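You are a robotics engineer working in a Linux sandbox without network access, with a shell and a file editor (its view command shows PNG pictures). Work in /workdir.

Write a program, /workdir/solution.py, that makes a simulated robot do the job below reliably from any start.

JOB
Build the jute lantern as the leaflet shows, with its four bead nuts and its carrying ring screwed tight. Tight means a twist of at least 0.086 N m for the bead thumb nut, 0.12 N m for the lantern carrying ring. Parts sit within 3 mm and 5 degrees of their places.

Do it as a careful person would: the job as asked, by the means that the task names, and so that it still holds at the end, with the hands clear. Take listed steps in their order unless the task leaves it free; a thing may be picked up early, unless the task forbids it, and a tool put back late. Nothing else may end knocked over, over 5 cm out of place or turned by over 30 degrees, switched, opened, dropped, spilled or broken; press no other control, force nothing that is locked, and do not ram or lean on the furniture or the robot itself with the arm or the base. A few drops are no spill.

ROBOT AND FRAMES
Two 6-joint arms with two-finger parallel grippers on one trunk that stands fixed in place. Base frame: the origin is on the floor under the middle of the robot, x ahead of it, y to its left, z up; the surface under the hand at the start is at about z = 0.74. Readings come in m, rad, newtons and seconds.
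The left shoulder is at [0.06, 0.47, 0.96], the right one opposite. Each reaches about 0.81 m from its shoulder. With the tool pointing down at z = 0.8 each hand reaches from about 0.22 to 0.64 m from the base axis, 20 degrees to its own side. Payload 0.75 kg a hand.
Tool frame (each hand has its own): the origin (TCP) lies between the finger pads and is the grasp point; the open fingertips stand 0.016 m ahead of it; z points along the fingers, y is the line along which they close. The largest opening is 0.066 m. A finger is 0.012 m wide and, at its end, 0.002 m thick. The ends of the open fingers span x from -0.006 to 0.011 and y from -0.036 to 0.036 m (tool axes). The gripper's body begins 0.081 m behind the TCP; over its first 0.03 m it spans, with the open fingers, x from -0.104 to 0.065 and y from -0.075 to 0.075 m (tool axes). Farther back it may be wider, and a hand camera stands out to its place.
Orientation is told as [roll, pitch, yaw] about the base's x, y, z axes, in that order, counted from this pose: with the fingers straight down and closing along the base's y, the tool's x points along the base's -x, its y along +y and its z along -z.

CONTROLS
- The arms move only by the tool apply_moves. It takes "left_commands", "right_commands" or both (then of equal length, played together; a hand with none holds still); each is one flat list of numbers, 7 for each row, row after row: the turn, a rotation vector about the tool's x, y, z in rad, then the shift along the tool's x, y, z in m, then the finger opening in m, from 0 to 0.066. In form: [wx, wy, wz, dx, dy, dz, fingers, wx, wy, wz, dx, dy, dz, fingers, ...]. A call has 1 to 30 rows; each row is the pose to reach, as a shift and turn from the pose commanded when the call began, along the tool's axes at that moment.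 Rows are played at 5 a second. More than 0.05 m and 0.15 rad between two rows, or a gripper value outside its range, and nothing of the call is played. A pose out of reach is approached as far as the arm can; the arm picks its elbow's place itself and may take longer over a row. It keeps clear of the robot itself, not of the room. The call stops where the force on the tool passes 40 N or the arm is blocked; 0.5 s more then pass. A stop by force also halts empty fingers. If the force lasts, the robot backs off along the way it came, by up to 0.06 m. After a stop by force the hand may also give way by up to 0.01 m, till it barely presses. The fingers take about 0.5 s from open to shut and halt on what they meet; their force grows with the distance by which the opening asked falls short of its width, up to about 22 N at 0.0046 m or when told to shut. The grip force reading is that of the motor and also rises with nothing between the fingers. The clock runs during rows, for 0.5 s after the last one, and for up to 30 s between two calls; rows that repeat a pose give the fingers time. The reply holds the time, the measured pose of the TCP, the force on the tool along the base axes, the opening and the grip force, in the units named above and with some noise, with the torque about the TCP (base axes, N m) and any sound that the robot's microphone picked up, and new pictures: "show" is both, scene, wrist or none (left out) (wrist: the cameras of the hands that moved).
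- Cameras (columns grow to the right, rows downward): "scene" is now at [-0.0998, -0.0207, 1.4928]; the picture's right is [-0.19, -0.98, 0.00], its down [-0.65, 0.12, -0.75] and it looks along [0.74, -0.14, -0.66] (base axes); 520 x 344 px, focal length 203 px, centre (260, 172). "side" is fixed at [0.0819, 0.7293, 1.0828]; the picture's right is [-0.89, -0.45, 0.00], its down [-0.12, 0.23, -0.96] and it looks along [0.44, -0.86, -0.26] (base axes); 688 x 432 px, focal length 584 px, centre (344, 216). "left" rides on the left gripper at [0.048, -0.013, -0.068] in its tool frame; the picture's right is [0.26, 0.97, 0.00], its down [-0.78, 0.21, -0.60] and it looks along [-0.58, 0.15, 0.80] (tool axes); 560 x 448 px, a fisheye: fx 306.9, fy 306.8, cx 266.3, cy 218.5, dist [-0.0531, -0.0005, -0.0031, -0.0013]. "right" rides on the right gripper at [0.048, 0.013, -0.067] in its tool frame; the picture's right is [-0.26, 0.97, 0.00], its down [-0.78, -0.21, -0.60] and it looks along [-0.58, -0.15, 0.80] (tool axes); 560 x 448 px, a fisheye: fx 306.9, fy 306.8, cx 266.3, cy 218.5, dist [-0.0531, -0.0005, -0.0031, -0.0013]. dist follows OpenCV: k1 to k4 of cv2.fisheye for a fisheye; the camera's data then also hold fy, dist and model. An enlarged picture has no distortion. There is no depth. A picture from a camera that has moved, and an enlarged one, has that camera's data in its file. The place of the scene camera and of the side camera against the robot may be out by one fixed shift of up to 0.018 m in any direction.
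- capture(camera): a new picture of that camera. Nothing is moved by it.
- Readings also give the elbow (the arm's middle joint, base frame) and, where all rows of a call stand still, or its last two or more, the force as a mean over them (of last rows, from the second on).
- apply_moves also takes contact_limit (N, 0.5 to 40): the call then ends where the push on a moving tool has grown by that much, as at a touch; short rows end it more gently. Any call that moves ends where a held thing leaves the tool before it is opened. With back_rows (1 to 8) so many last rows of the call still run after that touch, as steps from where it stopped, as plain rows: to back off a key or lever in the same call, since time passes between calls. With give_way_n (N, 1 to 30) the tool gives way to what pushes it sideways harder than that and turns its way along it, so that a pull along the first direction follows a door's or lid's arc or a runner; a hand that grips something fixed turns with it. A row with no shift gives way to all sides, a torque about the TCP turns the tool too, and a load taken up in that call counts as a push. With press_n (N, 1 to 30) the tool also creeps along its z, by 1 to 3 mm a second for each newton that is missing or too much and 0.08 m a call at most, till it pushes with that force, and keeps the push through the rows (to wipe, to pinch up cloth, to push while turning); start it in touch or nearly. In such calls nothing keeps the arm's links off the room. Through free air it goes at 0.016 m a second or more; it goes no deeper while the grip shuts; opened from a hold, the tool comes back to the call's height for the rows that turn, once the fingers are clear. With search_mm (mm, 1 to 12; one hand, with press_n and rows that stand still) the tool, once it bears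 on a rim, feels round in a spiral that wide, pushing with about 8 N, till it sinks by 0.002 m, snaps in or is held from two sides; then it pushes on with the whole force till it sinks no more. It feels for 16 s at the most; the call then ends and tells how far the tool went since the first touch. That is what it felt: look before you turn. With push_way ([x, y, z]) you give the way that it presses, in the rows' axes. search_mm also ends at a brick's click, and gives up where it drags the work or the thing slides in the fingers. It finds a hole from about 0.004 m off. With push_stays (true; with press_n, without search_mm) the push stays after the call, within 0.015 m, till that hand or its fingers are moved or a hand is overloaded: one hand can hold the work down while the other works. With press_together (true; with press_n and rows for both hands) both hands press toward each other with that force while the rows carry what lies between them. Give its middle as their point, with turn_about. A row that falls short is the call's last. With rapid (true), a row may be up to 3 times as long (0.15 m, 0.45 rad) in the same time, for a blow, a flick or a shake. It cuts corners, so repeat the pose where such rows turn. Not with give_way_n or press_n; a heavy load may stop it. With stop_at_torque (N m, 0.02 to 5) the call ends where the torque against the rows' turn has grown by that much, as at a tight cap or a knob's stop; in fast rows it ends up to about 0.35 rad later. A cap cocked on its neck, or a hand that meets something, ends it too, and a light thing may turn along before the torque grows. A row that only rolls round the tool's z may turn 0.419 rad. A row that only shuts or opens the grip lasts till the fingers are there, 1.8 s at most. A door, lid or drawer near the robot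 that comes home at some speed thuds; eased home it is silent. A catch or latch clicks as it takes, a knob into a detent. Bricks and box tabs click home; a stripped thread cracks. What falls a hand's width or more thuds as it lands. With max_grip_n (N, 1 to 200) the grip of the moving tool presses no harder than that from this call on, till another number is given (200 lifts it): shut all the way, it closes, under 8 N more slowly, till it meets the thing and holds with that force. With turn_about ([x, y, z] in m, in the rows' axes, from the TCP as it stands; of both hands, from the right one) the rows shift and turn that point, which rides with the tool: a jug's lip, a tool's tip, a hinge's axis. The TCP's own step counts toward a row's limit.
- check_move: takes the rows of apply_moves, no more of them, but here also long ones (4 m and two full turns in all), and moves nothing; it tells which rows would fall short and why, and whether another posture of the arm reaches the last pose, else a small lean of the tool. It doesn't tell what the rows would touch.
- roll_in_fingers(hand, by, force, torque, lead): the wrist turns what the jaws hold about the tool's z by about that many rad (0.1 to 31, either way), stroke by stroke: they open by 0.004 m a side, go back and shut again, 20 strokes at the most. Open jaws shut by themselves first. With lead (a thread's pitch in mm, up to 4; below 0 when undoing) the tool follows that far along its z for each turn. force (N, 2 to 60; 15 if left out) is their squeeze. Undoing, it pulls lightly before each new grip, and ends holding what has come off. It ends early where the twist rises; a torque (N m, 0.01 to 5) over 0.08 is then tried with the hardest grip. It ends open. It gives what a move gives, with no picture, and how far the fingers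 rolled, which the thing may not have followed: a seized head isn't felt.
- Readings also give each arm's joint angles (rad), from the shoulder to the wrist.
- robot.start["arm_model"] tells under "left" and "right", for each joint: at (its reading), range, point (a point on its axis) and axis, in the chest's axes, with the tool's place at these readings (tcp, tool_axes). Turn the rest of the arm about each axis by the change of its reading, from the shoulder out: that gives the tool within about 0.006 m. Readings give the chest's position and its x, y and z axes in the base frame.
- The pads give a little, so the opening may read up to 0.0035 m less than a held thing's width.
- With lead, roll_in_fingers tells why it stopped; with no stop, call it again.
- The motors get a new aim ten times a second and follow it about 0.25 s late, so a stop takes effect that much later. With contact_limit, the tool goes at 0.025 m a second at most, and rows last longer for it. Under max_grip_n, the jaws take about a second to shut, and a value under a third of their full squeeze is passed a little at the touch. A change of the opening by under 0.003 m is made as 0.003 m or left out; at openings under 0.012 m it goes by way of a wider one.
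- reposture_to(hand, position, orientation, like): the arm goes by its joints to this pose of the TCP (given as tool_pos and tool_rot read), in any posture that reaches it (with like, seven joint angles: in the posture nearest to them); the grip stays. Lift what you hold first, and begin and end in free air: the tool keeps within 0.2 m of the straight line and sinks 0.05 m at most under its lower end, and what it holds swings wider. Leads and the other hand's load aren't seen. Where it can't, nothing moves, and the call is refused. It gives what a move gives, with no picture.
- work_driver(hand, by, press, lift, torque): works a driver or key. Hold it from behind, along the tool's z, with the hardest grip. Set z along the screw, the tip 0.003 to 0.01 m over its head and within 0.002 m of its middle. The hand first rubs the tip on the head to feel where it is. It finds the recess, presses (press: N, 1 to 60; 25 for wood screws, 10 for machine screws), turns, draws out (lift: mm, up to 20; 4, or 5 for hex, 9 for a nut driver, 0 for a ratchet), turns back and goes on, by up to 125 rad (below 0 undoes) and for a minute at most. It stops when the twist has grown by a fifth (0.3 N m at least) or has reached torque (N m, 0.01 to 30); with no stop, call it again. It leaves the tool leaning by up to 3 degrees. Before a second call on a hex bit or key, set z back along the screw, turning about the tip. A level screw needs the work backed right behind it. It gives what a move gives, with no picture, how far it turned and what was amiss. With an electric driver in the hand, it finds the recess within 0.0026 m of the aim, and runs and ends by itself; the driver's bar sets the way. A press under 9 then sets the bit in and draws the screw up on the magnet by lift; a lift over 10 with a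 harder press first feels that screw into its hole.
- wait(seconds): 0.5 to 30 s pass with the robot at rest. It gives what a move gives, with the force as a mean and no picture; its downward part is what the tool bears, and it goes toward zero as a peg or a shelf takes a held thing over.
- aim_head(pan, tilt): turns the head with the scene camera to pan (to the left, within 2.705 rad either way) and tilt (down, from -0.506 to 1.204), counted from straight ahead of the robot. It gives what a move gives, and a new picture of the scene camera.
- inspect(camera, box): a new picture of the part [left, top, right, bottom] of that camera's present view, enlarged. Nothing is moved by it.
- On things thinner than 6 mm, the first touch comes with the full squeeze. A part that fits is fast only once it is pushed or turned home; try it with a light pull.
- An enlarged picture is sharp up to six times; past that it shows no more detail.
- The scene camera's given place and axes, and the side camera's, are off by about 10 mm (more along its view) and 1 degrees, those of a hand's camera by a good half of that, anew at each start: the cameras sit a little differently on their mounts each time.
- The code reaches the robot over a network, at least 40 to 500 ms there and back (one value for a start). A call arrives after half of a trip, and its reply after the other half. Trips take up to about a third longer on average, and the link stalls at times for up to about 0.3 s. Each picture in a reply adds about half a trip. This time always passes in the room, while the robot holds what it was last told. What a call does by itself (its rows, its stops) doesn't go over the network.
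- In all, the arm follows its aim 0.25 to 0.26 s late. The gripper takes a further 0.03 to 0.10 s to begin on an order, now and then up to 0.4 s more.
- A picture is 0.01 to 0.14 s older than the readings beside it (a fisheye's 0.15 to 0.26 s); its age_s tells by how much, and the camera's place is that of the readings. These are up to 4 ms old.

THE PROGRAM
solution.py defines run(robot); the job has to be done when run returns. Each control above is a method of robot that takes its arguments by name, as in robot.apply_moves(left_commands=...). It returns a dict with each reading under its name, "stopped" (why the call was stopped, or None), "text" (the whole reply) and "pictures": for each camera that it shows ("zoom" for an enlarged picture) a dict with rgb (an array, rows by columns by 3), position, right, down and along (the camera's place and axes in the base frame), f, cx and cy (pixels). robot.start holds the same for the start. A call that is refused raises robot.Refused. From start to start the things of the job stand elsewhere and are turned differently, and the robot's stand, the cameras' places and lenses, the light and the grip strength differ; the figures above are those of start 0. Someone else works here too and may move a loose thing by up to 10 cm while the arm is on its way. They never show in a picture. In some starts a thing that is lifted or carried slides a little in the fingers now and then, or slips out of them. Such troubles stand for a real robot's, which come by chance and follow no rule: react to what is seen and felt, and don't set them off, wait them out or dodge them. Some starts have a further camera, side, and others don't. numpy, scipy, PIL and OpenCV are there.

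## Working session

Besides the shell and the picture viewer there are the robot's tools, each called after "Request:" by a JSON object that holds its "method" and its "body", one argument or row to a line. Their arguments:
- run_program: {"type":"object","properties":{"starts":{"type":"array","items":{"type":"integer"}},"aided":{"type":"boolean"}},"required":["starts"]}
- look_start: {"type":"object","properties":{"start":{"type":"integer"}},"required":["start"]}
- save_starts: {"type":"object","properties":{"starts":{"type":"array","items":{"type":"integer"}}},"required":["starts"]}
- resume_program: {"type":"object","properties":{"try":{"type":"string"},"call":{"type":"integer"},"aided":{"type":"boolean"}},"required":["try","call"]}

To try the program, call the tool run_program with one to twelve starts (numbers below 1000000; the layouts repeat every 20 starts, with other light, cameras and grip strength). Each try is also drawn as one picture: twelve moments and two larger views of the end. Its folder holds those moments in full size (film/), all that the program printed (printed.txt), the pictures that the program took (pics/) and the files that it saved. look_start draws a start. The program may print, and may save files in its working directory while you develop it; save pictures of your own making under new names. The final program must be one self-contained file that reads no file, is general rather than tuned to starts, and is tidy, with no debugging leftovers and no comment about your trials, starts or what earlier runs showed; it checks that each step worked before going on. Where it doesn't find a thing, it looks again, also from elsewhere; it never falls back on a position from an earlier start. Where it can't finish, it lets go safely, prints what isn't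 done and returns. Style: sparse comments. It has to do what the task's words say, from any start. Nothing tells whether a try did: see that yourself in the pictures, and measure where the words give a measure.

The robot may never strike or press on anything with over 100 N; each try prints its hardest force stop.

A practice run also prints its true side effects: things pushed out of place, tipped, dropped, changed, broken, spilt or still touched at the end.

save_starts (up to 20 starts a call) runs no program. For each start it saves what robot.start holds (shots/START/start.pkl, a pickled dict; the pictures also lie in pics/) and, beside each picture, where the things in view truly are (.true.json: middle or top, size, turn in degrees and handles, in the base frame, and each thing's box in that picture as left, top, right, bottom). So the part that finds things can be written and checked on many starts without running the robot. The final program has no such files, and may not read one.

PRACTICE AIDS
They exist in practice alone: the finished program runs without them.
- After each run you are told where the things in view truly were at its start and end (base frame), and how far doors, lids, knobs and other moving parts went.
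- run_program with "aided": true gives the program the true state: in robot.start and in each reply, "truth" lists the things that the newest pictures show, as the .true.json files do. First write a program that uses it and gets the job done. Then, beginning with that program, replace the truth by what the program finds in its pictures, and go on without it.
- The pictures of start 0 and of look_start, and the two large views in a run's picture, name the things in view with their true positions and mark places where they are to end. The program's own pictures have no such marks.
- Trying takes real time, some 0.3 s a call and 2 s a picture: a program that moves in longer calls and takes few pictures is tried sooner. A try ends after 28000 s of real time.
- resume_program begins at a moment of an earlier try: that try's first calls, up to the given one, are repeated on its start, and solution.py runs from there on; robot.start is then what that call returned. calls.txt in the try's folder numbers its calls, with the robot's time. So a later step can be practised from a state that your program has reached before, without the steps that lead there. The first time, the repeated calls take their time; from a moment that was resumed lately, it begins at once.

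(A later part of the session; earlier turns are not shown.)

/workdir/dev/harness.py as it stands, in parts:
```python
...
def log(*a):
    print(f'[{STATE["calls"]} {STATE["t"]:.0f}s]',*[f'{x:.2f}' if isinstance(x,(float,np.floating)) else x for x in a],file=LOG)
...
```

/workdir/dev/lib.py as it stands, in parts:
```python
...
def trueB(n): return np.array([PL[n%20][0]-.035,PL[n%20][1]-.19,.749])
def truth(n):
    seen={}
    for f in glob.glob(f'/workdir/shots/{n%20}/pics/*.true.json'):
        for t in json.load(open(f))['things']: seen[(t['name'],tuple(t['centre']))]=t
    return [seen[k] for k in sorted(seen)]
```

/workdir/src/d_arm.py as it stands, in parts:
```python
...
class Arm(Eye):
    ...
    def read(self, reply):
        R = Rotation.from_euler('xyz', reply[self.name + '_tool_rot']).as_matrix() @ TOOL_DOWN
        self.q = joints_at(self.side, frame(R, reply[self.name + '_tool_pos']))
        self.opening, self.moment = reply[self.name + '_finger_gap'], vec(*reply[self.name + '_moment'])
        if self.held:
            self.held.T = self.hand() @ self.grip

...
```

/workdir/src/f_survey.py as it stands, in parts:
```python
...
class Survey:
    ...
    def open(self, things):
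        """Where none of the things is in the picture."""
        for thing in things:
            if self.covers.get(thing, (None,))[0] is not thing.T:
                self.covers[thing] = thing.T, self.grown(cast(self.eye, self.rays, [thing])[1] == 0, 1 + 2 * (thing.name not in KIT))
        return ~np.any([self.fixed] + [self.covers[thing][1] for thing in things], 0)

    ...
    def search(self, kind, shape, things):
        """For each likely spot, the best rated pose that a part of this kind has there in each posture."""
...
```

```bash
cd /workdir && W=175 tools/lg 021_start101 'STEP 1 ' 62 | tail -48; echo ....; W=175 tools/lg 021_start101 'STEP 6 ' 70 | tail -52
```

```text
[173 305s] PLAN candle 4.9 set_down right
[178 326s] look30 q=0.7 r[0 0 0 0 -0.2 -0.1] s[0 0 0 0.1 0.1 0] base [0 0.0 -0.3] 0.3s
[178 326s] candle 0.7/206 p[-132.3 -2.8 12.8] lean[0.9 0.3] yaw37.7 d [0 0.5 0 0.0 -0.1 -0.3]
[186 337s] look31 q=0.7 r[0 0 0 -0.1 0 0.1] base [0 0.1 -0.2] 0.3s
[186 337s] candle 0.7/184 p[-131.1 -0.2 -0.3] lean[-0.1 0.1] yaw37.5 d [-0.1 -0.1 0 -1.1 -0.2 -0.3]
[186 337s] PLAN candle 3.3 pick right
[189 351s] look32 q=0.7 r[0 0 0 -0.1 -0.1 0] base [0 0.2 -0.2] 0.2s
[189 351s] candle 0.7/175 p[-130.8 -0.3 -0.3] lean[-1 -0.3] yaw22.5 d [0.4 -0.8 0 0.2 0 0]
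[196 361s] grip candle 37.4 38.0 [0.3 -0.1 0 0.0 0 -0.5]
[199 364s] look33 q=0.7 r[0 0 0 0.1 0 0] base [0 0.2 -0.2] 0.2s
[199 364s] candle 0.6/185 p[-129.8 0 36.1] lean[-1.6 0] yaw22.6 d [-0.2 -0.5 0 0 -0.3 0.5]
[199 364s] PLAN candle 3.5 insert right
[208 387s] look34 q=0.7 r[0 0 0 0.1 -0.1 -0.1] l[0 0 0 0 0.0 0] s[0 0 0 0 0 0.0] base [0 0.1 -0.2] 0.5s
[208 387s] candle 0.6/369 p[-1.7 -0.1 41.6] lean[0.7 -0.4] yaw22.4 d [0.6 0.6 0 -0.4 -0.3 0.8]
[208 387s] insert candle h 26.1 due inf misses 0 [0.4 0.7 -0.1 -1.8 0.1] [-0.1 0 0]
[217 395s] look35 q=0.7 r[0 0 0 0.0 0.1 0.1] l[0 0 0 0 0 0] s[0 0 0 0 0 0] base [0 0.1 -0.3] 0.5s
[217 395s] candle 0.7/260 p[1.1 -0.6 27.3] lean[1.0 0.5] yaw22.7 d [-0.6 1.1 0.2 -0.5 0 -0.6]
[217 395s] insert candle h 11.8 due 12.5 misses 0 [-0.5 1.0 0.2 1.0 -0.3] [-0.1 0.1 0]
[223 398s] look36 q=0.7 r[0 0 0 0.0 0 0.1] l[0 0 0 0 0 0] s[0 0 0 0 0 0] base [0 0.0 -0.2] 0.5s
[223 398s] candle 0.7/253 p[0.1 0.1 24.5] lean[0 0.2] yaw22.6 d [-0.1 0 0 0.1 0.1 -0.5]
[223 398s] insert candle h 9.0 due 14.0 misses 0 [-0.2 0 0.1 0 0.3] [0 0.1 0]
[231 406s] look37 q=0.7 r[0 0 0 0 0 0.0] l[0 0 0 0 0 0] s[0 0 0 -0.1 0 0] base [0 -0.1 -0.1] 0.5s
[231 406s] candle 0.3/279 p[0.6 -0.2 24.1] lean[0 0.2] yaw22.6 d [0.1 0.2 0 0.3 0 -0.6]
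[236 406s] look38 q=0.7 r[0 0 0 0 0 0] l[0 0 0 0 0 0] s[0 0 0 0 0 0] base [0 -0.1 -0.1] 0.5s
[236 406s] candle 0.3/278 p[0.5 -0.1 23.7] lean[0.3 0] yaw22.6 d [0.2 0.3 0 0.5 0 -0.3]
[236 406s] PLACED candle 0.3 0.6 8.2 0.3
[236 406s] TROUBLE Trouble('the candle does not sit in its place')
[237 406s] look39 q=0.7 s[0 0 0 0 0 0] base [0 -0.2 -0.1] 0.1s
[242 422s] look40 q=0.7 r[0 0 0 -0.1 0.1 -0.1] base [0 -0.1 -0.1] 0.2s
[242 422s] candle 0.5/137 p[-3.2 -1.5 19.9] lean[1.2 1.3] yaw22.7 d [-1.4 0.8 0 -3.7 -1.4 -3.8]
[246 429s] grip candle 21.8 38.0 [0 -0.7 -0.1 5.1 -2.7 5.1]
[246 429s] TROUBLE Trouble('the grip missed the candle')
[250 435s] look41 q=0.7 s[0 0 0 0 0 0] base [0.1 0 1] 0.1s
[254 446s] look42 q=0.7 r[0 0 0 -0.2 -0.2 0] base [0 0 0.8] 0.2s
[254 446s] candle 0.8/115 p[-0.5 1.1 15.9] lean[1.7 1.5] yaw-127.4 d [-0.1 0.4 0 2.6 2.7 -3.9]
[259 454s] grip candle 22.2 38.0 [0.7 -0.3 0.5 -0.3 5.6 8.4]
[259 454s] TROUBLE Trouble('the grip missed the candle')
[263 460s] look43 q=0.8 s[0 0 0 0 0 0] base [0 -0.2 0.8] 0.1s
[267 473s] look44 q=0.7 r[0 0 0 0.0 0 0] base [-0.1 -0.4 0.6] 0.3s
[267 473s] candle 0.6/125 p[0.4 1.0 15.5] lean[2.0 0.8] yaw44.9 d [0.6 0.3 -0.2 1.0 -0.1 -0.4]
[271 480s] grip candle 36.3 38.0 [0 0.3 0 -0.1 -0.6 -0.9]
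[273 480s] look45 q=0.7 r[0 0 0 -0.1 0 -0.1] base [-0.1 -0.3 0.7] 0.2s
[273 480s] candle 0.6/117 p[1.5 1.4 16.0] lean[1.5 0.2] yaw44.9 d [0.6 -0.4 0 1.0 0.4 0.5]
[280 490s] look46 q=0.7 r[0 0 0 0 0 0] l[0 0 0 0 0 0] s[0 0 0 0 0 0] base [0 -0.1 0.7] 0.5s
[280 490s] candle 0.6/196 p[0.9 0.8 16.5] lean[1.4 0.5] yaw44.9 d [-0.2 -0.1 0 -0.6 -0.6 0.4]
[280 490s] insert candle h 1.0 due inf misses 0 [-0.5 1.4 0 1.0 0.1] [-0.2 0.2 0]
[288 497s] look47 q=0.7 r[0 0 0 0.0 0 0.2] l[0 0 0 0 0 0] s[0 0 0 0 0 0] base [0 -0.1 0.8] 0.5s
[288 497s] candle 0.6/254 p[0.6 0.7 16.2] lean[1.6 1.0] yaw44.9 d [-0.6 0.2 0 0.4 0 -0.2]
....
[609 991s] look98 q=0.7 r[0 0 0.0 0 0 0] l[0 0.0 0 -0.1 0 0] s[0 0 0 0 0.0 0] base [-0.2 0 0.4] 0.7s
[609 991s] panel 0.7/517 p[44.0 -1.5 124.6] lean[0.4 -0.2] yaw-0.1 d [0.8 -0.2 0.1 -0.4 -0.8 0.3]
[609 991s] post 0.7/140 p[46.4 46.0 11.9] lean[0 0] yaw179.7 d [0 0 -0.2 0.1 0 0]
[609 991s] post 0.6/62 p[45.7 -46.1 12.0] lean[0 0] yaw89.7 d [0 0 -0.2 0 0.0 0]
[609 991s] insert panel h 106.6 due inf misses 0 [0.2 0.4 0.1 -2.0 -1.7] [0 0.1 0.1]
[619 1001s] look99 q=0.7 r[0 0 0 0 -0.1 -0.1] l[0 0 0 0 0 0] s[0 0 0 0 0 0] base [-0.2 0.1 0.4] 0.7s
[619 1001s] panel 0.7/488 p[45.5 -0.8 103.0] lean[0.4 0.4] yaw-0.4 d [0 0.1 0 0 -0.3 -0.1]
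[619 1001s] post 0.7/152 p[46.2 46.0 11.9] lean[0 0] yaw179.5 d [0 -0.1 -0.2 -0.2 0 0]
[619 1001s] post 0.7/55 p[45.7 -46.1 12.0] lean[0 0] yaw89.7 d [0 0 0 0 0 0]
[619 1001s] insert panel h 85.0 due 98.0 misses 0 [-0.4 0.4 -0.1 -0.6 -1.0] [0 0 0]
[621 1006s] look100 q=0.7 r[0 0 0 0 0 0] base [-0.3 0.1 0.4] 0.1s
[621 1006s] panel 0.6/107 p[46.1 0.1 75.0] lean[0.3 0.3] yaw0 d [-0.5 0.1 0.2 0 0.0 -0.2]
[621 1006s] insert panel h 57.0 due 65.0 misses 0 [-0.3 0.3 0.2 0 0.0] [0 0 0.1]
[626 1009s] look101 q=0.7 r[0 0 0 0 0.0 0] l[0 0 0 0 0 0] s[0 0 0 0 0 0] base [-0.2 0.1 0.4] 0.6s
[626 1009s] panel 0.7/200 p[45.6 -1.1 43.9] lean[-0.2 -0.3] yaw-0.1 d [0.2 -0.4 0.1 0.1 -1.2 -0.2]
[626 1009s] post 0.7/117 p[46.1 45.9 11.8] lean[-0.1 0] yaw179.3 d [0 0 -0.1 0 -0.1 -0.1]
[626 1009s] post 0.8/174 p[45.7 -46.0 11.8] lean[0 0] yaw90.7 d [0 0.0 1.0 0 0 -0.1]
[626 1009s] insert panel h 25.8 due 37.0 misses 0 [0.3 -0.2 0.1 -0.5 -1.3] [0 0 0.1]
[631 1013s] look102 q=0.7 r[0 0.0 0 0 0 0] l[0 0 0 0 0 0.0] s[0 0 0 0 0 0] base [-0.2 0.1 0.4] 0.6s
[631 1013s] panel 0.7/166 p[47.3 0 36.2] lean[0 0.3] yaw-0.7 d [-0.1 0 -0.1 0.3 -0.2 0]
[631 1013s] post 0.7/108 p[46.4 45.7 11.8] lean[0 0] yaw179.5 d [0 0.1 0.2 0.2 -0.2 0]
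[631 1013s] post 0.8/194 p[45.8 -46.0 11.9] lean[0.1 0] yaw90.4 d [0 0.1 -0.2 0.1 0 0.0]
[631 1013s] insert panel h 18.2 due 26.0 misses 0 [-0.3 0 -0.4 1.1 -0.3] [0 0.0 0]
[638 1020s] look103 q=0.7 r[0 0 0 0 0.0 0] l[0 0 0 0.0 0 0.0] s[0 0 0 0.0 0 0.0] base [-0.3 0.2 0.5] 0.5s
[638 1020s] panel 0.2/297 p[46.4 -0.9 39.1] lean[-0.5 0.7] yaw-0.4 d [-0.1 -0.5 0.2 -0.1 -0.9 2.6]
[642 1020s] look104 q=0.7 r[0 0 0 0 0.0 0] l[0 0 0 0 0.0 0] s[0 0 0 0.0 0 0] base [-0.3 0.2 0.5] 0.7s
[642 1020s] panel 0.3/276 p[46.2 0.8 38.9] lean[-0.1 2.1] yaw-3.7 d [-1.4 0.3 -3.3 0 0.5 -0.1]
[642 1020s] PLACED panel 0.3 0.5 20.9 2.1
[642 1020s] TROUBLE Trouble('the panel does not sit in its place')
[643 1020s] look105 q=0.7 s[0 0 0 0 0 0] base [-0.4 0.4 0.2] 0.1s
[647 1037s] look106 q=0.7 r[0 0.0 0 0 0 0] base [-0.4 0 0.1] 0.1s
[647 1037s] panel 0.4/55 p[46.0 1 39.3] lean[-0.3 1.7] yaw-5.8 d [0.4 -0.2 -2.0 -0.2 0.1 0.3]
[650 1042s] grip panel 0 5.0 [-0.1 -0.2 -0.3 1.7 0.5 -0.5]
[650 1042s] TROUBLE Trouble('the grip missed the panel')
[654 1047s] look107 q=0.7 s[0 0 0 0 0 0.0] base [-0.2 0.6 0.5] 0.1s
[656 1050s] look108 q=0.6 r[0 0 0 0 0 0] base [-0.4 0.1 0.4] 0.2s
[656 1050s] panel 0.5/67 p[44.2 1.7 39.1] lean[-1.1 1.9] yaw-4.7 d [-0.2 -0.7 1.0 -1.8 0.7 -0.1]
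[659 1055s] grip panel 0 5.0 [0 0 -0.1 1.6 0.9 0]
[659 1055s] TROUBLE Trouble('the grip missed the panel')
[663 1060s] look109 q=0.7 s[0 0 0 0 0 0.0] base [-0.2 0.6 0.5] 0.1s
[665 1064s] look110 q=0.6 r[0 0 0 0 0 0] base [-0.4 0.2 0.4] 0.2s
[665 1064s] panel 0.4/77 p[44.7 1.2 38.4] lean[-1.5 1.8] yaw-2.9 d [0 -0.4 1.7 0.6 -0.4 -0.7]
[670 1071s] grip panel 0 5.0 [0 -0.4 0 0.6 -0.2 2.7]
[670 1071s] TROUBLE Trouble('the grip missed the panel')
[674 1077s] look111 q=0.7 s[0 0 0 0 0 0.0] base [-0.2 0.5 0.5] 0.1s
[678 1086s] look112 q=0.7 r[0 0.0 0 0 0 0.0] base [-0.2 0 0.5] 0.3s
[678 1086s] panel 0.4/205 p[44.4 -0.6 38.2] lean[-1.4 1.4] yaw179.6 d [0.3 0.1 2.5 -0.3 -1.9 -0.2]
[681 1092s] grip panel 0 5.0 [0 0 0.3 0.5 -0.1 -0.6]
[681 1092s] TROUBLE Trouble('the grip missed the panel')
[685 1097s] look113 q=0.7 s[0 0 0 0 0 0.0] base [-0.2 0.2 0.1] 0.1s
[688 1107s] look114 q=0.7 r[0 0 0 0 0 0] base [-0.5 0 0.1] 0.1s
[688 1107s] panel 0.4/31 p[44.3 -0.3 38.7] lean[-1.1 1.4] yaw-3.4 d [0 0.1 -2.9 0 0.2 0.4]
```

```bash
cd /workdir && V='look[0-9]|CHECK' W=150 tools/lg 021_start105 'STEP 14 ' 52; echo ...; V='look[0-9]|CHECK|nut 0\.' W=150 tools/lg 021_start105 '2443s. TROUBLE' 14
```

```text
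[1344 2250s] STEP 14 nut
[1352 2265s] GONE nut [-208.6 -44.4 0.9] 1.0 1.0
[1353 2265s] FOUND nut 0.8 0.4 1.0 p[-208.8 -45.2 1.8] lean[56.8 4.8] yaw95.6
[1353 2265s] EXAMINED nut p[-208.7 -45.0 1.4] lean[56.8 5.4] yaw96.0
[1353 2265s] PLAN nut 0.9 pick right
[1356 2276s] nut 0.1/87 p[-212.4 -45.7 0.6] lean[-56.8 -5.2] yaw4.8 d [0 0 -0.2 -3.6 -0.7 -0.8]
[1356 2276s] TROUBLE Trouble('the nut is not where it was')
[1361 2285s] GONE nut [-212.4 -45.7 0.6] 1.0 0.2
[1362 2285s] FOUND nut 0.7 0.5 1.0 p[-208.6 5.6 0.9] lean[55.9 12.5] yaw102.7
[1366 2293s] GONE nut [-208.6 5.6 0.9] 1.0 1.0
[1367 2293s] FOUND nut 0.8 0.4 1.0 p[-208.4 5.2 2] lean[53.6 19.7] yaw112.8
[1367 2293s] EXAMINED nut p[-208.3 5.4 1.7] lean[53.4 20.2] yaw113.1
[1367 2293s] PLAN nut 1.0 pick right
[1370 2304s] nut 0.8/80 p[-209.1 5.5 2.2] lean[-53.7 -19.5] yaw17.8 d [0.1 -0.3 -0.7 -0.7 0 0.5]
[1378 2314s] grip nut 19.8 20.5 [0.2 0 0 -0.4 -0.5 -0.3]
[1381 2317s] nut 0.7/90 p[-208.5 6.5 38.6] lean[-53.6 -20.0] yaw18.4 d [0.7 -1.9 0.6 -0.8 0.6 0.6]
[1381 2317s] PLAN nut 0.6 insert right
[1390 2337s] nut 0.7/96 p[-46 -45.7 160.7] lean[0.3 0.1] yaw149.5 d [0 0 0 0 -0.3 0]
[1390 2337s] insert nut h 21.7 due inf misses 0 [-0.1 0.3 -0.2 -0.1 0] [-0.1 0 -0.1]
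[1397 2341s] nut 0.7/91 p[-45.8 -44.9 148.9] lean[-0.3 -0.3] yaw149.8 d [0.1 0.1 0 -1.0 0.2 0.5]
[1397 2341s] insert nut h 9.9 due 7.5 misses 0 [0.3 -0.4 0 0 0.9] [0 0 0]
[1407 2349s] nut 0.7/99 p[-44.4 -45.2 148.9] lean[-0.5 -0.1] yaw152.5 d [0 0 0 0 -0.1 0.3]
[1407 2349s] insert nut h 9.9 due 7.9 misses 1 [0.1 -0.5 2.6 1.0 0.8] [-0.1 0 -0.1]
[1419 2359s] nut 0.7/93 p[-44.4 -45.9 149.2] lean[-0.7 0] yaw147.8 d [0 0 0 0.2 0 0.1]
[1419 2359s] insert nut h 10.2 due 7.9 misses 2 [0 -0.7 -2.0 0.8 0] [-0.1 0 -0.1]
[1427 2364s] nut 0.7/95 p[-43.6 -44.8 149] lean[-0.4 0] yaw150.1 d [0 0.1 0 0 0.1 -0.3]
[1427 2364s] insert nut h 10.0 due 8.2 misses 3 [0 -0.4 0.2 1.5 1.0] [0 0 0]
[1436 2371s] nut 0.7/98 p[-44.3 -44.8 148.9] lean[-0.6 -0.1] yaw152.5 d [0 0.1 0 -0.1 0 0]
[1436 2371s] insert nut h 9.9 due 8.0 misses 4 [0.1 -0.6 2.6 0.7 1.1] [0 0 0]
[1446 2379s] nut 0.7/89 p[-44 -46.0 149.1] lean[-0.5 -0.2] yaw147.0 d [0 0 0 0 0 0.2]
[1446 2379s] insert nut h 10.1 due 7.9 misses 5 [0.3 -0.5 -2.9 1.0 -0.2] [-0.1 0 -0.1]
[1456 2387s] nut 0.7/96 p[-44.1 -44.6 149.0] lean[-0.5 0] yaw150.2 d [0 0.1 0 0.0 0 -0.1]
[1456 2387s] insert nut h 10.0 due 8.1 misses 6 [0 -0.5 0.2 0.8 1.2] [0 0.0 0]
[1464 2393s] nut 0.7/101 p[-44.5 -46.1 149.0] lean[-0.3 -0.1] yaw152.5 d [0.1 0.1 0 -0.1 0 0.1]
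[1464 2393s] insert nut h 10.0 due 8.0 misses 7 [0.1 -0.4 2.5 0.3 -0.2] [0 0 0]
[1472 2398s] nut 0.7/92 p[-43.0 -45.5 149.2] lean[-0.7 0] yaw147.8 d [0 0 0 0.1 -0.2 0]
[1472 2398s] insert nut h 10.2 due 8.0 misses 8 [0 -0.7 -2.3 1.6 0.4] [-0.2 0 -0.1]
[1481 2405s] nut 0.7/98 p[-44.3 -43.8 149.0] lean[-0.3 -0.1] yaw150.5 d [0 0.1 0 0.0 0.3 0.1]
[1481 2405s] insert nut h 10.0 due 8.2 misses 9 [0.1 -0.3 0.5 0.5 2.0] [0 0 0]
[1493 2415s] nut 0.7/100 p[-42.8 -46.2 148.8] lean[-0.7 -0.2] yaw152.5 d [0 0 0 -0.1 -0.2 0]
[1493 2415s] insert nut h 9.8 due 8.0 misses 10 [0.2 -0.7 2.5 1.9 -0.4] [0.1 0 0.0]
[1502 2422s] nut 0.7/91 p[-42.8 -44.1 149.2] lean[-0.5 0] yaw147.7 d [0 0 0 0.0 0 0]
[1502 2422s] insert nut h 10.2 due 7.9 misses 11 [0 -0.5 -2.4 1.7 1.6] [0 0.0 0]
[1514 2431s] nut 0.7/98 p[-44.7 -45.8 149.0] lean[-0.4 0] yaw150.5 d [0.1 0.3 0 0 0 0]
[1514 2431s] insert nut h 10.0 due 8.2 misses 12 [0 -0.4 0.4 -0.1 0] [0 0 -0.1]
[1522 2437s] nut 0.7/101 p[-42.0 -45.7 148.9] lean[-0.8 0] yaw152.7 d [0 -0.1 0 0 -0.1 0]
[1522 2437s] insert nut h 9.9 due 8.0 misses 13 [0 -0.8 2.6 2.5 0] [0 0 0]
[1530 2443s] nut 0.7/98 p[-43.7 -43.5 149.1] lean[-0.6 -0.1] yaw148.2 d [-0.1 0 0 0.1 0.1 0.2]
[1530 2443s] insert nut h 10.1 due 7.9 misses 14 [0.1 -0.6 -2.0 0.6 2.4] [0 0 0]
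[1530 2443s] TROUBLE Trouble('the nut does not go in')
[1532 2447s] PLAN nut 0.6 insert right
[1542 2468s] nut 0.7/95 p[-44.3 -46.6 162.5] lean[-0.2 0] yaw149.9 d [0 -0.2 0 0 -0.1 0]
...
[1530 2443s] TROUBLE Trouble('the nut does not go in')
[1542 2468s] insert nut h 23.5 due inf misses 0 [0 -0.2 -0.2 0.1 -0.8] [0 0 -0.2]
[1552 2476s] insert nut h 9.9 due 7.5 misses 0 [0 -0.3 0.4 0.9 0.5] [-0.2 0 -0.2]
[1560 2481s] insert nut h 9.9 due 7.9 misses 1 [-0.2 -0.6 2.5 1.0 0.6] [0 0 -0.1]
[1568 2487s] insert nut h 10.2 due 7.9 misses 2 [0.4 -0.7 -1.9 1.7 1.3] [-0.1 0 -0.1]
[1580 2497s] insert nut h 10.0 due 8.2 misses 3 [0.1 -0.4 0.4 0.9 0.9] [-0.1 0 -0.1]
[1590 2504s] insert nut h 9.9 due 8.0 misses 4 [0 -0.4 2.8 0.2 1.4] [0 0 0]
[1598 2510s] insert nut h 10.1 due 7.9 misses 5 [0.1 -0.7 -1.7 2.7 1.5] [0 0.0 0]
[1609 2518s] insert nut h 10.0 due 8.1 misses 6 [0.2 -0.3 0.1 2.1 1.5] [-0.1 0 0]
[1619 2525s] insert nut h 9.9 due 8.0 misses 7 [0 -0.6 2.5 1.4 1.3] [0 0.0 0]
[1627 2530s] insert nut h 10.0 due 7.9 misses 8 [0 -0.9 -2.3 1.4 0.5] [-0.1 0 -0.1]
[1636 2537s] insert nut h 10.1 due 8.0 misses 9 [0.2 -0.4 0.1 -0.2 1.0] [-0.1 0 -0.1]
[1644 2542s] insert nut h 10.2 due 8.1 misses 10 [0.1 -0.7 2.7 1.4 -0.1] [0 0.0 0.1]
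[1655 2551s] insert nut h 10.1 due 8.2 misses 11 [0.2 -0.9 -2.0 2.7 2.8] [0 0 0]
```

```bash
cd /workdir && sed -n '/^def make_nut/,/^def make_roof/p' src/b_shapes.py; grep -n "^DIM" -A8 src/b_shapes.py; for s in 100 105 106 109 113 115 119; do echo "== $s"; grep -E "EXAMINED nut|grip nut" -A2 runs/021_start$s/log.txt | grep -E "EXAMINED|   nut|look" | sed -E 's/ q=.*//; s/ d \[.*//; s/\[ +/[/g; s/ +/ /g' | awk '/EXAMINED/{e=$0; split($0,a,"lean"); gsub(/[][]/," ",a[2]); split(a[2],b," "); big=(b[1]^2+b[2]^2>100); if(big)print e; next} big{printf "   %s\n",$0}'; done; python3 - <<'EOF'
exec(open('/workdir/dev/lib.py').read())
for n in range(20):
    B=trueB(n)
    r=[(tuple(int(x) for x in (np.array(t['centre'])-B)*1e3),t['yaw'],t['tilt']) for t in truth(n) if 'nut' in t['name'] and t['tilt']>3]
    if r: print(n,r)
EOF
```

```text
def make_nut(d):
    """Its origin is its middle."""
    s = Shape(step=1)
    axes, power = vec(d['bead'], d['bead_h']), d['bead_n'] / (d['bead_n'] - 1)

    def farthest(ways):
        scaled = np.c_[norm(ways[:, :2], axis=1), np.abs(ways[:, 2])] * axes
        r, z = (axes * (scaled / norm(scaled, power, axis=1, keepdims=True)) ** (power - 1)).T
        return np.c_[unit(ways[:, :2]) * r[:, None], z * np.sign(ways[:, 2])]

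    s.bead = farthest
    s.solid(s.bead(np.concatenate([circle(12, k / 2) * np.cos(a) + UP * np.sin(a)
                                   for k, a in enumerate(np.linspace(-1.45, 1.45, 7))])), 'red')
    s.drum(d['bead_hole'], -d['bead_h'], d['bead_h'], 'bore', sides=10, hard=False)
    for z in (-d['bead_h'], d['bead_h']):
        s.round(d['bead_hole'], (0, 0, z), weight=1.5)
    return s.finish()


def make_ring(d):
    """Stands on its hub; the loop lies in its x-z plane."""
    s = Shape()
    s.drum(d['hub'], 0, d['hub_h'], 'walnut')
    s.line((0, 0, 0), (0, 0, d['hub_h']), d['hub'], weight=1.5)
    for z in (0, d['hub_h']):
        s.round(d['hub'], (0, 0, z), weight=1.5)
    R, centre = rot_x(np.pi / 2), vec(0, 0, d['ring_z'])
    s.round(d['ring'], centre, d['ring_t'], weight=0.7, R=R)
    spokes, section = circle(12) @ R.T, circle(6) * d['ring_t'] * 1.08
    rims = [centre + np.outer(d['ring'] + section[:, 0], spoke) + np.outer(section[:, 1], R[:, 2]) for spoke in spokes]
    for k in range(12):
        s.solid(np.r_[rims[k - 1], rims[k]], 'cord')
    return s.finish(centre)


MAKERS = dict(bench=make_bench, base=make_base, socket=make_socket, candle=make_candle, post=make_post,
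              panel=make_panel, plate=make_plate, nut=make_nut, roof=make_roof, ring=make_ring)


def make_leaflet():
    """The room that the leaning leaflet takes up behind the middle of its lower edge."""
    s = Shape()
    s.solid([(x, y, z) for y in (-222, 222) for x, z in ((-10, -9), (220, -9), (220, 250), (65, 250))], 'unknown')
    return s.finish()


FINGER_BOXES = [((-27, 5, -58), (27, 28, -34)), ((-20, 5, -73), (20, 28, -58))]


def palm_boxes(side):
    return [((-22, -75, -97), (22, 75, -70), 9), ((-40, -25, -125), (22, 25, -97), 11),
            ((22, side * 14.5 - 11, -100), (65, side * 14.5 + 11, -80), 8), ((44, side * 14.5 - 10, -80), (64, side * 14.5 + 10, -66), 6),
            ((-107, -24, -129), (-40, 24, -81), 14), ((-28, -28, -220), (28, 28, -125), 22)]


def finger_section(back, side):
    x0, x1, y0, y1 = -1.05 - 0.347 * back, 8.8 + 0.204 * back, 0.095 * back, 1.6 + 0.436 * back
    return vec(*[(x, side * y, 16 - back) for x, y in ((x0, y0), (x1, y0), (x1, y1), (x0, y1))])


def make_finger(side):
    """Its origin is where the tool point lies when the fingers are shut."""
    s = Shape()
    s.rim_only = True
    tip = finger_section(0, side)
    s.solid(np.r_[tip, finger_section(50, side)], 'robot')
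    for k in range(4):
        s.line(tip[k], finger_section(36, side)[k], trim=0.01)
        s.line(tip[k], tip[k - 1], trim=0.2)
    for low, high in FINGER_BOXES:
        s.block(vec(*low) * [1, side, 1], vec(*high) * [1, side, 1], 'robot', edges=False)
    return s.finish()


def make_blocks(boxes):
    s = Shape()
    for low, high, *_ in boxes:
        s.block(low, high, 'robot', edges=False)
    return s.finish()


def hand_spheres(side):
    """Rows of x, y, z, radius and how the sphere follows the opening."""
    rows = [np.insert(packed(*box) + [0, 0, 0, 2], 4, 0, 1) for box in palm_boxes(side)]
    for way in (1, -1):
        for back in (0, 2.5, 5, 8, 11, 14, 18, 22, 26, 31, 37, 43, 50):
            corners = finger_section(back, way)
            points = np.r_[corners, (corners[[0, 2]] + corners[[1, 3]]) / 2]
            rows.append(np.c_[points, np.full((6, 2), [0.02 * back, way * 500])])
        rows += [np.insert(packed(*box, 8) * [1, way, 1, 1], 4, way * 500, 1) for box in FINGER_BOXES]
    return np.concatenate(rows) * MM


def clearance(spheres, things, cap):
    """For each set of spheres, its least distance from the things, up to cap."""
    x, y, z, r = np.ascontiguousarray(spheres.reshape(-1, 4).T)
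    gaps, reach = np.full(len(x), cap), r + cap
    bottom = z - reach
    for thing in things:
        corners = carry(thing.T, thing.shape.corners)
        low, high = corners.min(0), corners.max(0)
        some = np.flatnonzero(bottom < high[2])
        for k, values in ((1, y), (0, x)):
            some = some[np.abs(values[some] - (low[k] + high[k]) / 2) < (high[k] - low[k]) / 2 + reach[some]]
        if not len(some):
            continue
        local = (np.c_[x[some], y[some], z[some]] - thing.p) @ thing.T[:3, :3]
        for planes, _, middle, radius, hard, _ in thing.shape.solids:
            if hard:
                few = np.flatnonzero(np.sum((local - middle) ** 2, 1) < (radius + reach[some]) ** 2)
                outside = (planes[:, :3] @ local[few].T + planes[:, 3:]).max(0) - r[some[few]]
                gaps[some[few]] = np.minimum(gaps[some[few]], outside)
    return gaps.reshape(spheres.shape[:-1]).min(-1)
114:DIM = dict(rod=46.0, rod_r=2.35, rod_top=141.0, thread=122.0, base=61.8, deck=18.0, pocket=10.3, recess=25.6,
115-           cr_out=72.0, cr_in=63.0, cr_h=10.0, cr_l=39.0, cr_m=8.0, mat_x0=-190.0, mat_x1=129.0, mat_y=389.5, mat_t=9.0,
116-           st_l=48.0, st_w=11.1, st_h=16.0,
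117-           post=10.0, post_h=106.0, groove=3.0, groove_in=5.7, bore=2.9,
118-           pan_w=39.5, pan_t=2.5, pan_h=98.0, pan_f=8.8, plate=61.9, plate_t=8.0, window=31.6, hole=3.0,
119-           roof=65.6, eave=30.0, eave_lo=26.3, peak=13.5, peak_z=55.5, band0=55.5, band1=49.0, knob=15.0, knob_z=67.0,
120-           stud=2.9, stud_z=77.0, plug=31.0,
121-           sock=25.0, sock_in=21.0, sock_h=18.0, sock_floor=3.0, wax=19.0, wax_h=39.0,
122-           bead=10.4, bead_h=7.5, bead_n=3.5, bead_hole=2.5, ring=15.9, ring_t=3.9, ring_z=32.0, hub=12.0, hub_h=12.0)
== 100
[768 1145s] EXAMINED nut p[-198.79 -126.13 3.51] lean[-32.65 4.34] yaw-59.8
   [771 1154s] look128
   [778 1162s] look129
   [778 1162s] nut 0.71/87 p[-199.54 -123.24 43.92] lean[-33.54 2.37] yaw16.5
== 105
[1353 2265s] EXAMINED nut p[-208.75 -45.03 1.45] lean[56.82 5.48] yaw96.0
   [1356 2276s] look190
[1367 2293s] EXAMINED nut p[-208.36 5.48 1.73] lean[53.44 20.29] yaw113.1
   [1370 2304s] look194
   [1381 2317s] look195
   [1381 2317s] nut 0.73/90 p[-208.55 6.53 38.66] lean[-53.64 -20.09] yaw18.4
== 106
[1785 3433s] EXAMINED nut p[-208.73 32.22 1.64] lean[56.36 8.07] yaw99.7
   [1788 3446s] look227
   [1800 3466s] look228
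[1821 3510s] EXAMINED nut p[-208.13 56.81 1.87] lean[52.08 23.12] yaw112.7
   [1824 3521s] look234
   [1833 3535s] look235
   [1833 3535s] nut 0.68/87 p[-209.67 56.77 38.63] lean[-51.71 -24.56] yaw26.5
== 109
[1492 3153s] EXAMINED nut p[-209. 200.2 2.55] lean[56.96 1.72] yaw92.5
   [1498 3178s] look200
   [1505 3190s] look201
   [1505 3190s] nut 0.69/92 p[-211.33 200.07 40.31] lean[-57.22 0.17] yaw-0.7
== 113
[1515 2945s] EXAMINED nut p[-209.85 -54.11 2.12] lean[56.39 -7.4 ] yaw80.4
   [1518 2957s] look202
   [1525 2967s] look203
   [1525 2967s] nut 0.73/91 p[-210.77 -50.64 39.21] lean[-56.84 6.82] yaw-4.7
== 115
[845 1785s] EXAMINED nut p[-200.15 -128.28 3.49] lean[-31.17 4.2 ] yaw-59.6
   [849 1803s] look139
   [858 1818s] look140
   [858 1818s] nut 0.73/96 p[-200.31 -127.66 41.12] lean[-27.75 3.35] yaw-178.1
== 119
[1404 2551s] EXAMINED nut p[-200.97 108.39 3.58] lean[-30.37 -1.37] yaw-52.6
   [1407 2561s] look190
   [1415 2572s] look191
   [1415 2572s] nut 0.70/85 p[-203.79 111.21 40.41] lean[-30.59 -1.45] yaw-7.6
0 [((-198, -126, 3), 49.0, 37)]
1 [((-207, -117, 1), -97.0, 90), ((-198, 306, 3), 158.0, 37)]
5 [((-208, -43, 1), 93.0, 90)]
6 [((-208, 32, 1), 100.0, 90)]
8 [((-199, -66, 3), -115.0, 36)]
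9 [((-208, 201, 1), 90.0, 90)]
13 [((-209, -53, 1), -96.0, 90)]
14 [((-205, 189, 1), 87.0, 90), ((-199, -285, 3), 60.0, 34)]
15 [((-199, -126, 3), -63.0, 34)]
16 [((-198, 112, 3), 101.0, 34)]
19 [((-200, 108, 3), -122.0, 32)]
```

```bash
cd /workdir && python3 - <<'EOF'
import cv2,numpy as np
ims=[]
for s,ns in ((105,(193,194,195,196,197)),(106,(233,234,235,236,237)),(109,(199,200,201,202,203)),(113,(201,202,203,204,205))):
    row=[]
    for n in ns:
        im=cv2.imread(f'runs/021_start{s}/looks/{n:03d}.jpg'); print(s,n,im.shape)
        w=im.shape[1]//(3 if im.shape[1]>1200 else 2)
        t=im[:560,w:w+560]; t=cv2.resize(t[80:480,80:480],(300,300),interpolation=cv2.INTER_AREA); cv2.putText(t,f'{s}/{n}',(4,16),0,.55,(0,255,255),1); row.append(t)
    ims.append(np.hstack(row))
cv2.imwrite('/tmp/m.png',np.vstack(ims))
EOF
```

```text
105 193 (560, 1680, 3)
105 194 (560, 1120, 3)
105 195 (560, 1120, 3)
105 196 (1120, 1680, 3)
105 197 (1120, 1680, 3)
106 233 (560, 1680, 3)
106 234 (560, 1120, 3)
106 235 (560, 1120, 3)
106 236 (1120, 1680, 3)
106 237 (1120, 1680, 3)
109 199 (560, 1680, 3)
109 200 (560, 1120, 3)
109 201 (560, 1120, 3)
109 202 (1120, 1680, 3)
109 203 (1120, 1680, 3)
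113 201 (560, 1680, 3)
113 202 (560, 1120, 3)
113 203 (560, 1120, 3)
113 204 (1120, 1680, 3)
113 205 (1120, 1680, 3)
```

View /tmp/m.png

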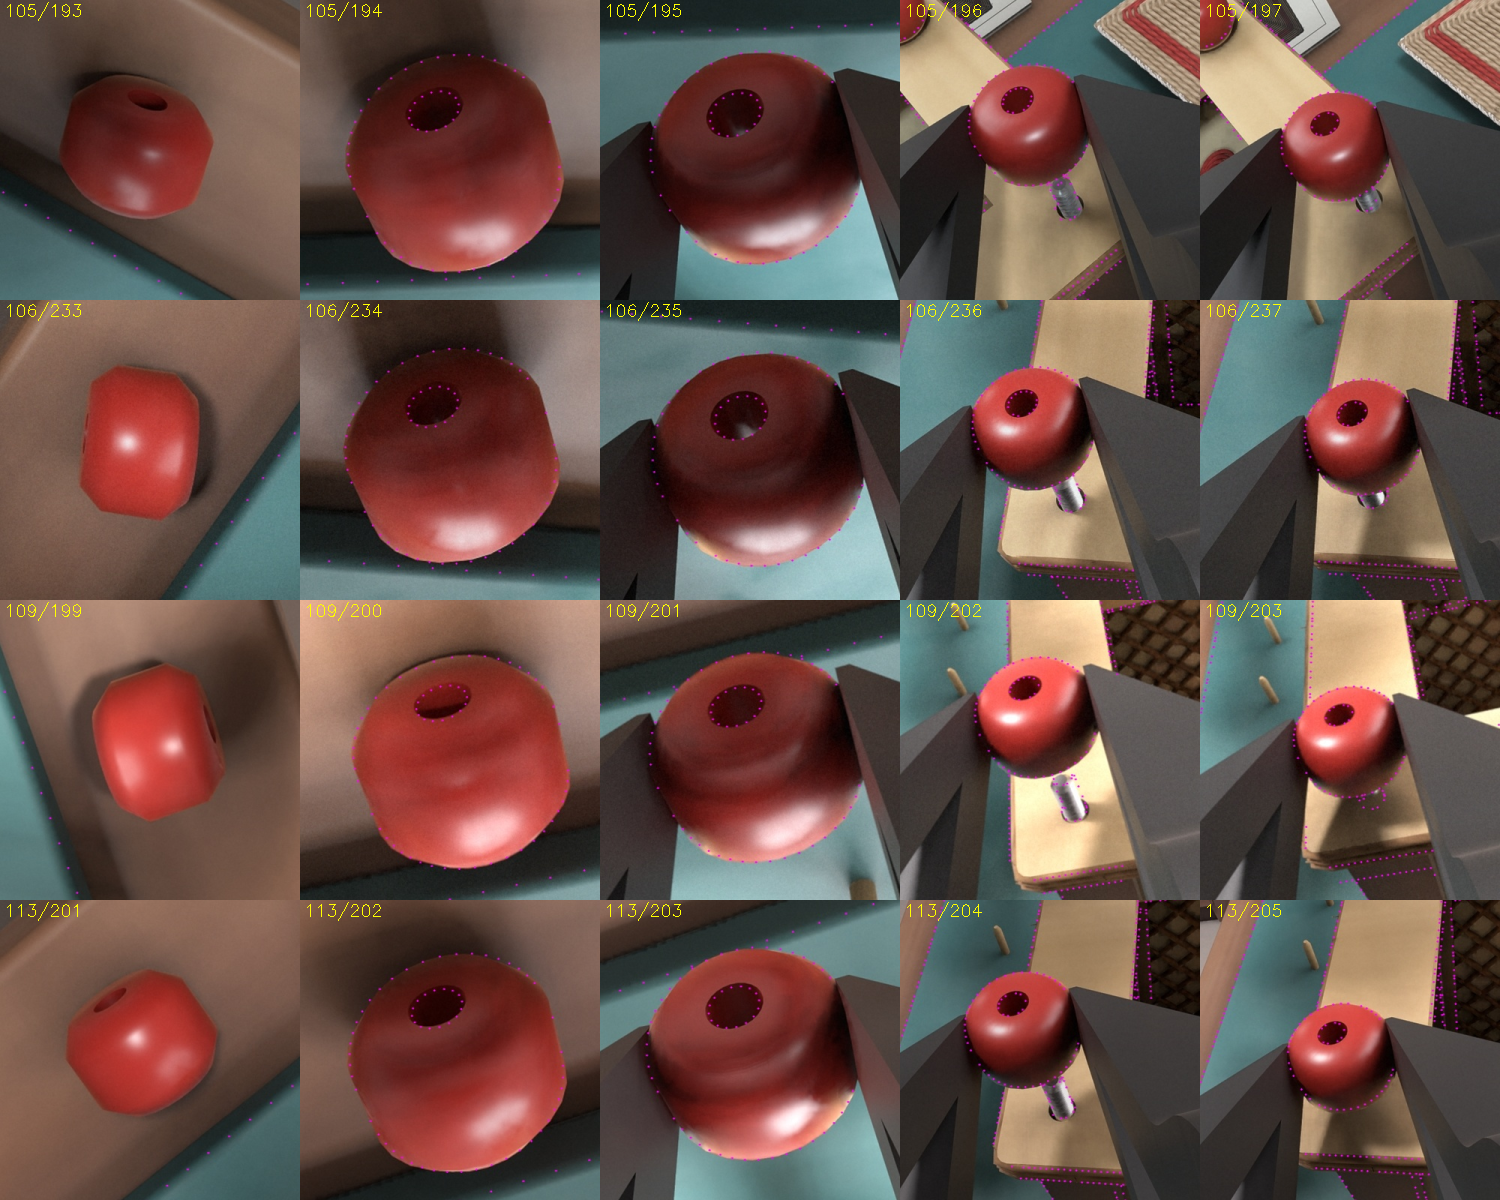

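```bash
cd /workdir && cat > tools/pecks.py <<'EOF'
import re,sys,glob
run,kind=sys.argv[1:3]
for d in sorted(glob.glob(f'/workdir/runs/{run}*')):
    out=[];cur=None
    for l in open(d+'/log.txt'):
        m=re.search(r'PLAN (\w+) (\S+) insert (\w)',l)
        if m and m[1]==kind: cur=[f'{step}{m[3].upper()}{float(m[2]):.1f}']; out.append(cur)
        m=re.search(r'STEP (\d+)',l)
        if m: step=m[1]
        m=re.search(rf'insert {kind} h (\S+) due \S+ misses \d+ \[(.*?)\]',l)
        if m and cur: v=[float(x) for x in m[2].split()]; cur.append(f'{float(m[1]):.0f}({v[3]:.1f},{v[4]:.1f})')
    print(d.split('start')[-1],' | '.join(' '.join([c[0]]+(c[2:] if len(c)<12 else c[2:8]+[f'..{len(c)-2}..']+c[-3:])) for c in out[:5]))
EOF
python3 tools/pecks.py 021 nut; python3 tools/pecks.py 021 ring
```

```text
100 11R0.4 -1(0.2,-0.4) | 12R0.2 -1(-1.1,-1.7) | 13R0.3 -1(-0.6,-0.1) | 14R0.1 2(-0.2,-0.0) -1(-0.9,-0.0)
101 
103 11R0.1 -1(-0.2,0.8) | 12R0.1 0(-0.1,-0.2) | 13R0.1 8(-0.5,-1.3) 8(-1.5,-0.5) 9(0.1,-0.8) 10(-0.0,0.5) 10(-1.0,-0.1) 8(-0.3,-0.3) ..23.. 12(0.1,0.5) 15(2.1,0.8) 16(-1.6,0.5) | 13R0.1 19(-0.1,1.2) 11(1.5,0.5) 14(0.1,1.0) 13(0.8,0.7) 16(0.1,2.0) 17(-0.0,0.9) ..18.. 9(0.0,0.3) 6(0.0,-0.4) -1(0.1,-0.6) | 14R0.1 7(-0.6,0.6) 9(0.8,1.7) 6(0.2,-0.1) 2(0.3,0.2) 1(-0.2,0.2)
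105 11R0.3 2(-0.7,-0.6) -1(-0.5,0.2) | 12R0.1 -1(-1.0,-0.2) | 13R0.1 1(-0.8,0.0) | 14R0.6 10(-0.1,0.9) 10(1.0,0.8) 10(0.9,-0.1) 10(1.5,1.1) 10(0.8,1.1) 10(1.0,-0.2) ..15.. 10(-0.1,0.1) 10(2.5,0.1) 10(0.6,2.4) | 14R0.7 10(0.9,0.6) 10(1.1,0.7) 10(1.8,1.3) 10(1.0,0.9) 10(0.3,1.4) 10(2.8,1.6) ..15.. 10(0.5,0.7) 9(3.1,0.3) 10(-0.2,1.6)
106 11R0.4 | 11R0.5 9(1.9,1.3) 9(2.1,0.9) 7(2.3,2.5) 8(0.5,1.2) 4(0.3,0.7) -1(0.5,1.2) | 12R0.2 3(-0.1,0.0) -1(0.4,-0.4) | 13L0.5 9(-0.2,-0.2) | 13R0.1 0(-0.1,0.7)
107 11R0.1 5(-0.2,0.4) 7(0.1,0.1) 3(-0.7,0.0) -1(-0.7,0.5) | 12R0.1 8(-0.4,3.9) 8(0.8,1.4) 4(0.1,-0.1) -0(0.1,0.1) | 13R0.1 8(1.7,-0.8) 7(0.1,-0.4) 7(0.3,-0.7) 8(2.4,-0.4) 8(-0.3,-1.2) 8(1.1,-1.9) ..10.. 8(0.2,0.4) 7(1.4,0.5) -1(0.9,-0.2)
109 11R0.2 7(2.3,1.2) 7(1.2,1.4) -1(0.4,1.0) | 12R0.1 2(-0.5,-0.3) -1(-0.9,-0.2) | 13R0.1 6(-0.6,-0.3) -1(-0.4,0.0) | 14R0.8 8(0.0,-0.5) 8(0.1,0.6) 2(-0.1,0.8) -1(-0.6,0.1)
110 11R0.1 1(-0.3,0.6) | 12R0.1 2(0.0,0.1) -0(0.0,0.3) | 13R0.1 5(-0.3,-0.5) -1(0.0,-0.1) | 14R0.1 8(0.6,0.1) 7(0.1,0.3) -0(0.1,0.3)
113 11R0.2 5(0.1,0.6) -0(-0.8,0.2) | 12R0.1 -0(-0.2,0.2) | 13R0.1 5(0.4,0.6) -1(0.6,0.9) | 14R0.7 2(-1.2,0.2) -1(-0.3,0.2)
115 11R0.3 8(1.0,3.2) 8(0.8,0.0) 5(0.0,0.2) 1(-0.5,-0.1) | 12R0.1 3(-0.5,-0.4) -1(-0.4,-0.3) | 13L0.3 8(0.5,-0.3) 9(1.0,-1.2) 5(1.4,0.4) -0(0.2,0.6) | 14R0.1 -1(-0.4,0.5)
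118 11R0.1 -0(-0.5,0.4) | 12R0.1 8(-0.8,-0.5) 3(1.0,0.3) -1(1.1,0.6) | 13R0.1 8(-0.3,1.2) 1(-1.5,-0.7) | 14R0.1 2(0.5,-0.5) -0(0.6,-0.4)
119 11R0.2 3(-0.1,0.4) -1(0.1,0.6) | 12R0.1 7(0.1,0.5) -1(-0.0,-0.6) | 13R0.1 3(-0.3,0.2) -1(-0.8,0.0) | 14R0.1 4(-0.4,0.5) -0(-0.2,0.2)
100 16R1.4 0(-0.1,-0.0)
101 
103 16R0.9 3(-0.6,-1.3) 3(1.2,3.3) 8(1.9,-0.9) 3(-2.7,-4.0) 8(2.0,2.4) 3(-1.1,-2.6) ..20.. 5(-0.9,0.8) 6(-0.7,-1.0) 3(0.9,-0.7)
105 
106 
107 
109 
110 16R0.9 0(0.1,-0.1)
113 16R0.8 0(-0.1,-0.1)
115 
118 16R0.8 0(0.3,0.0)
119 16R1.0 0(-0.3,-0.1)
```

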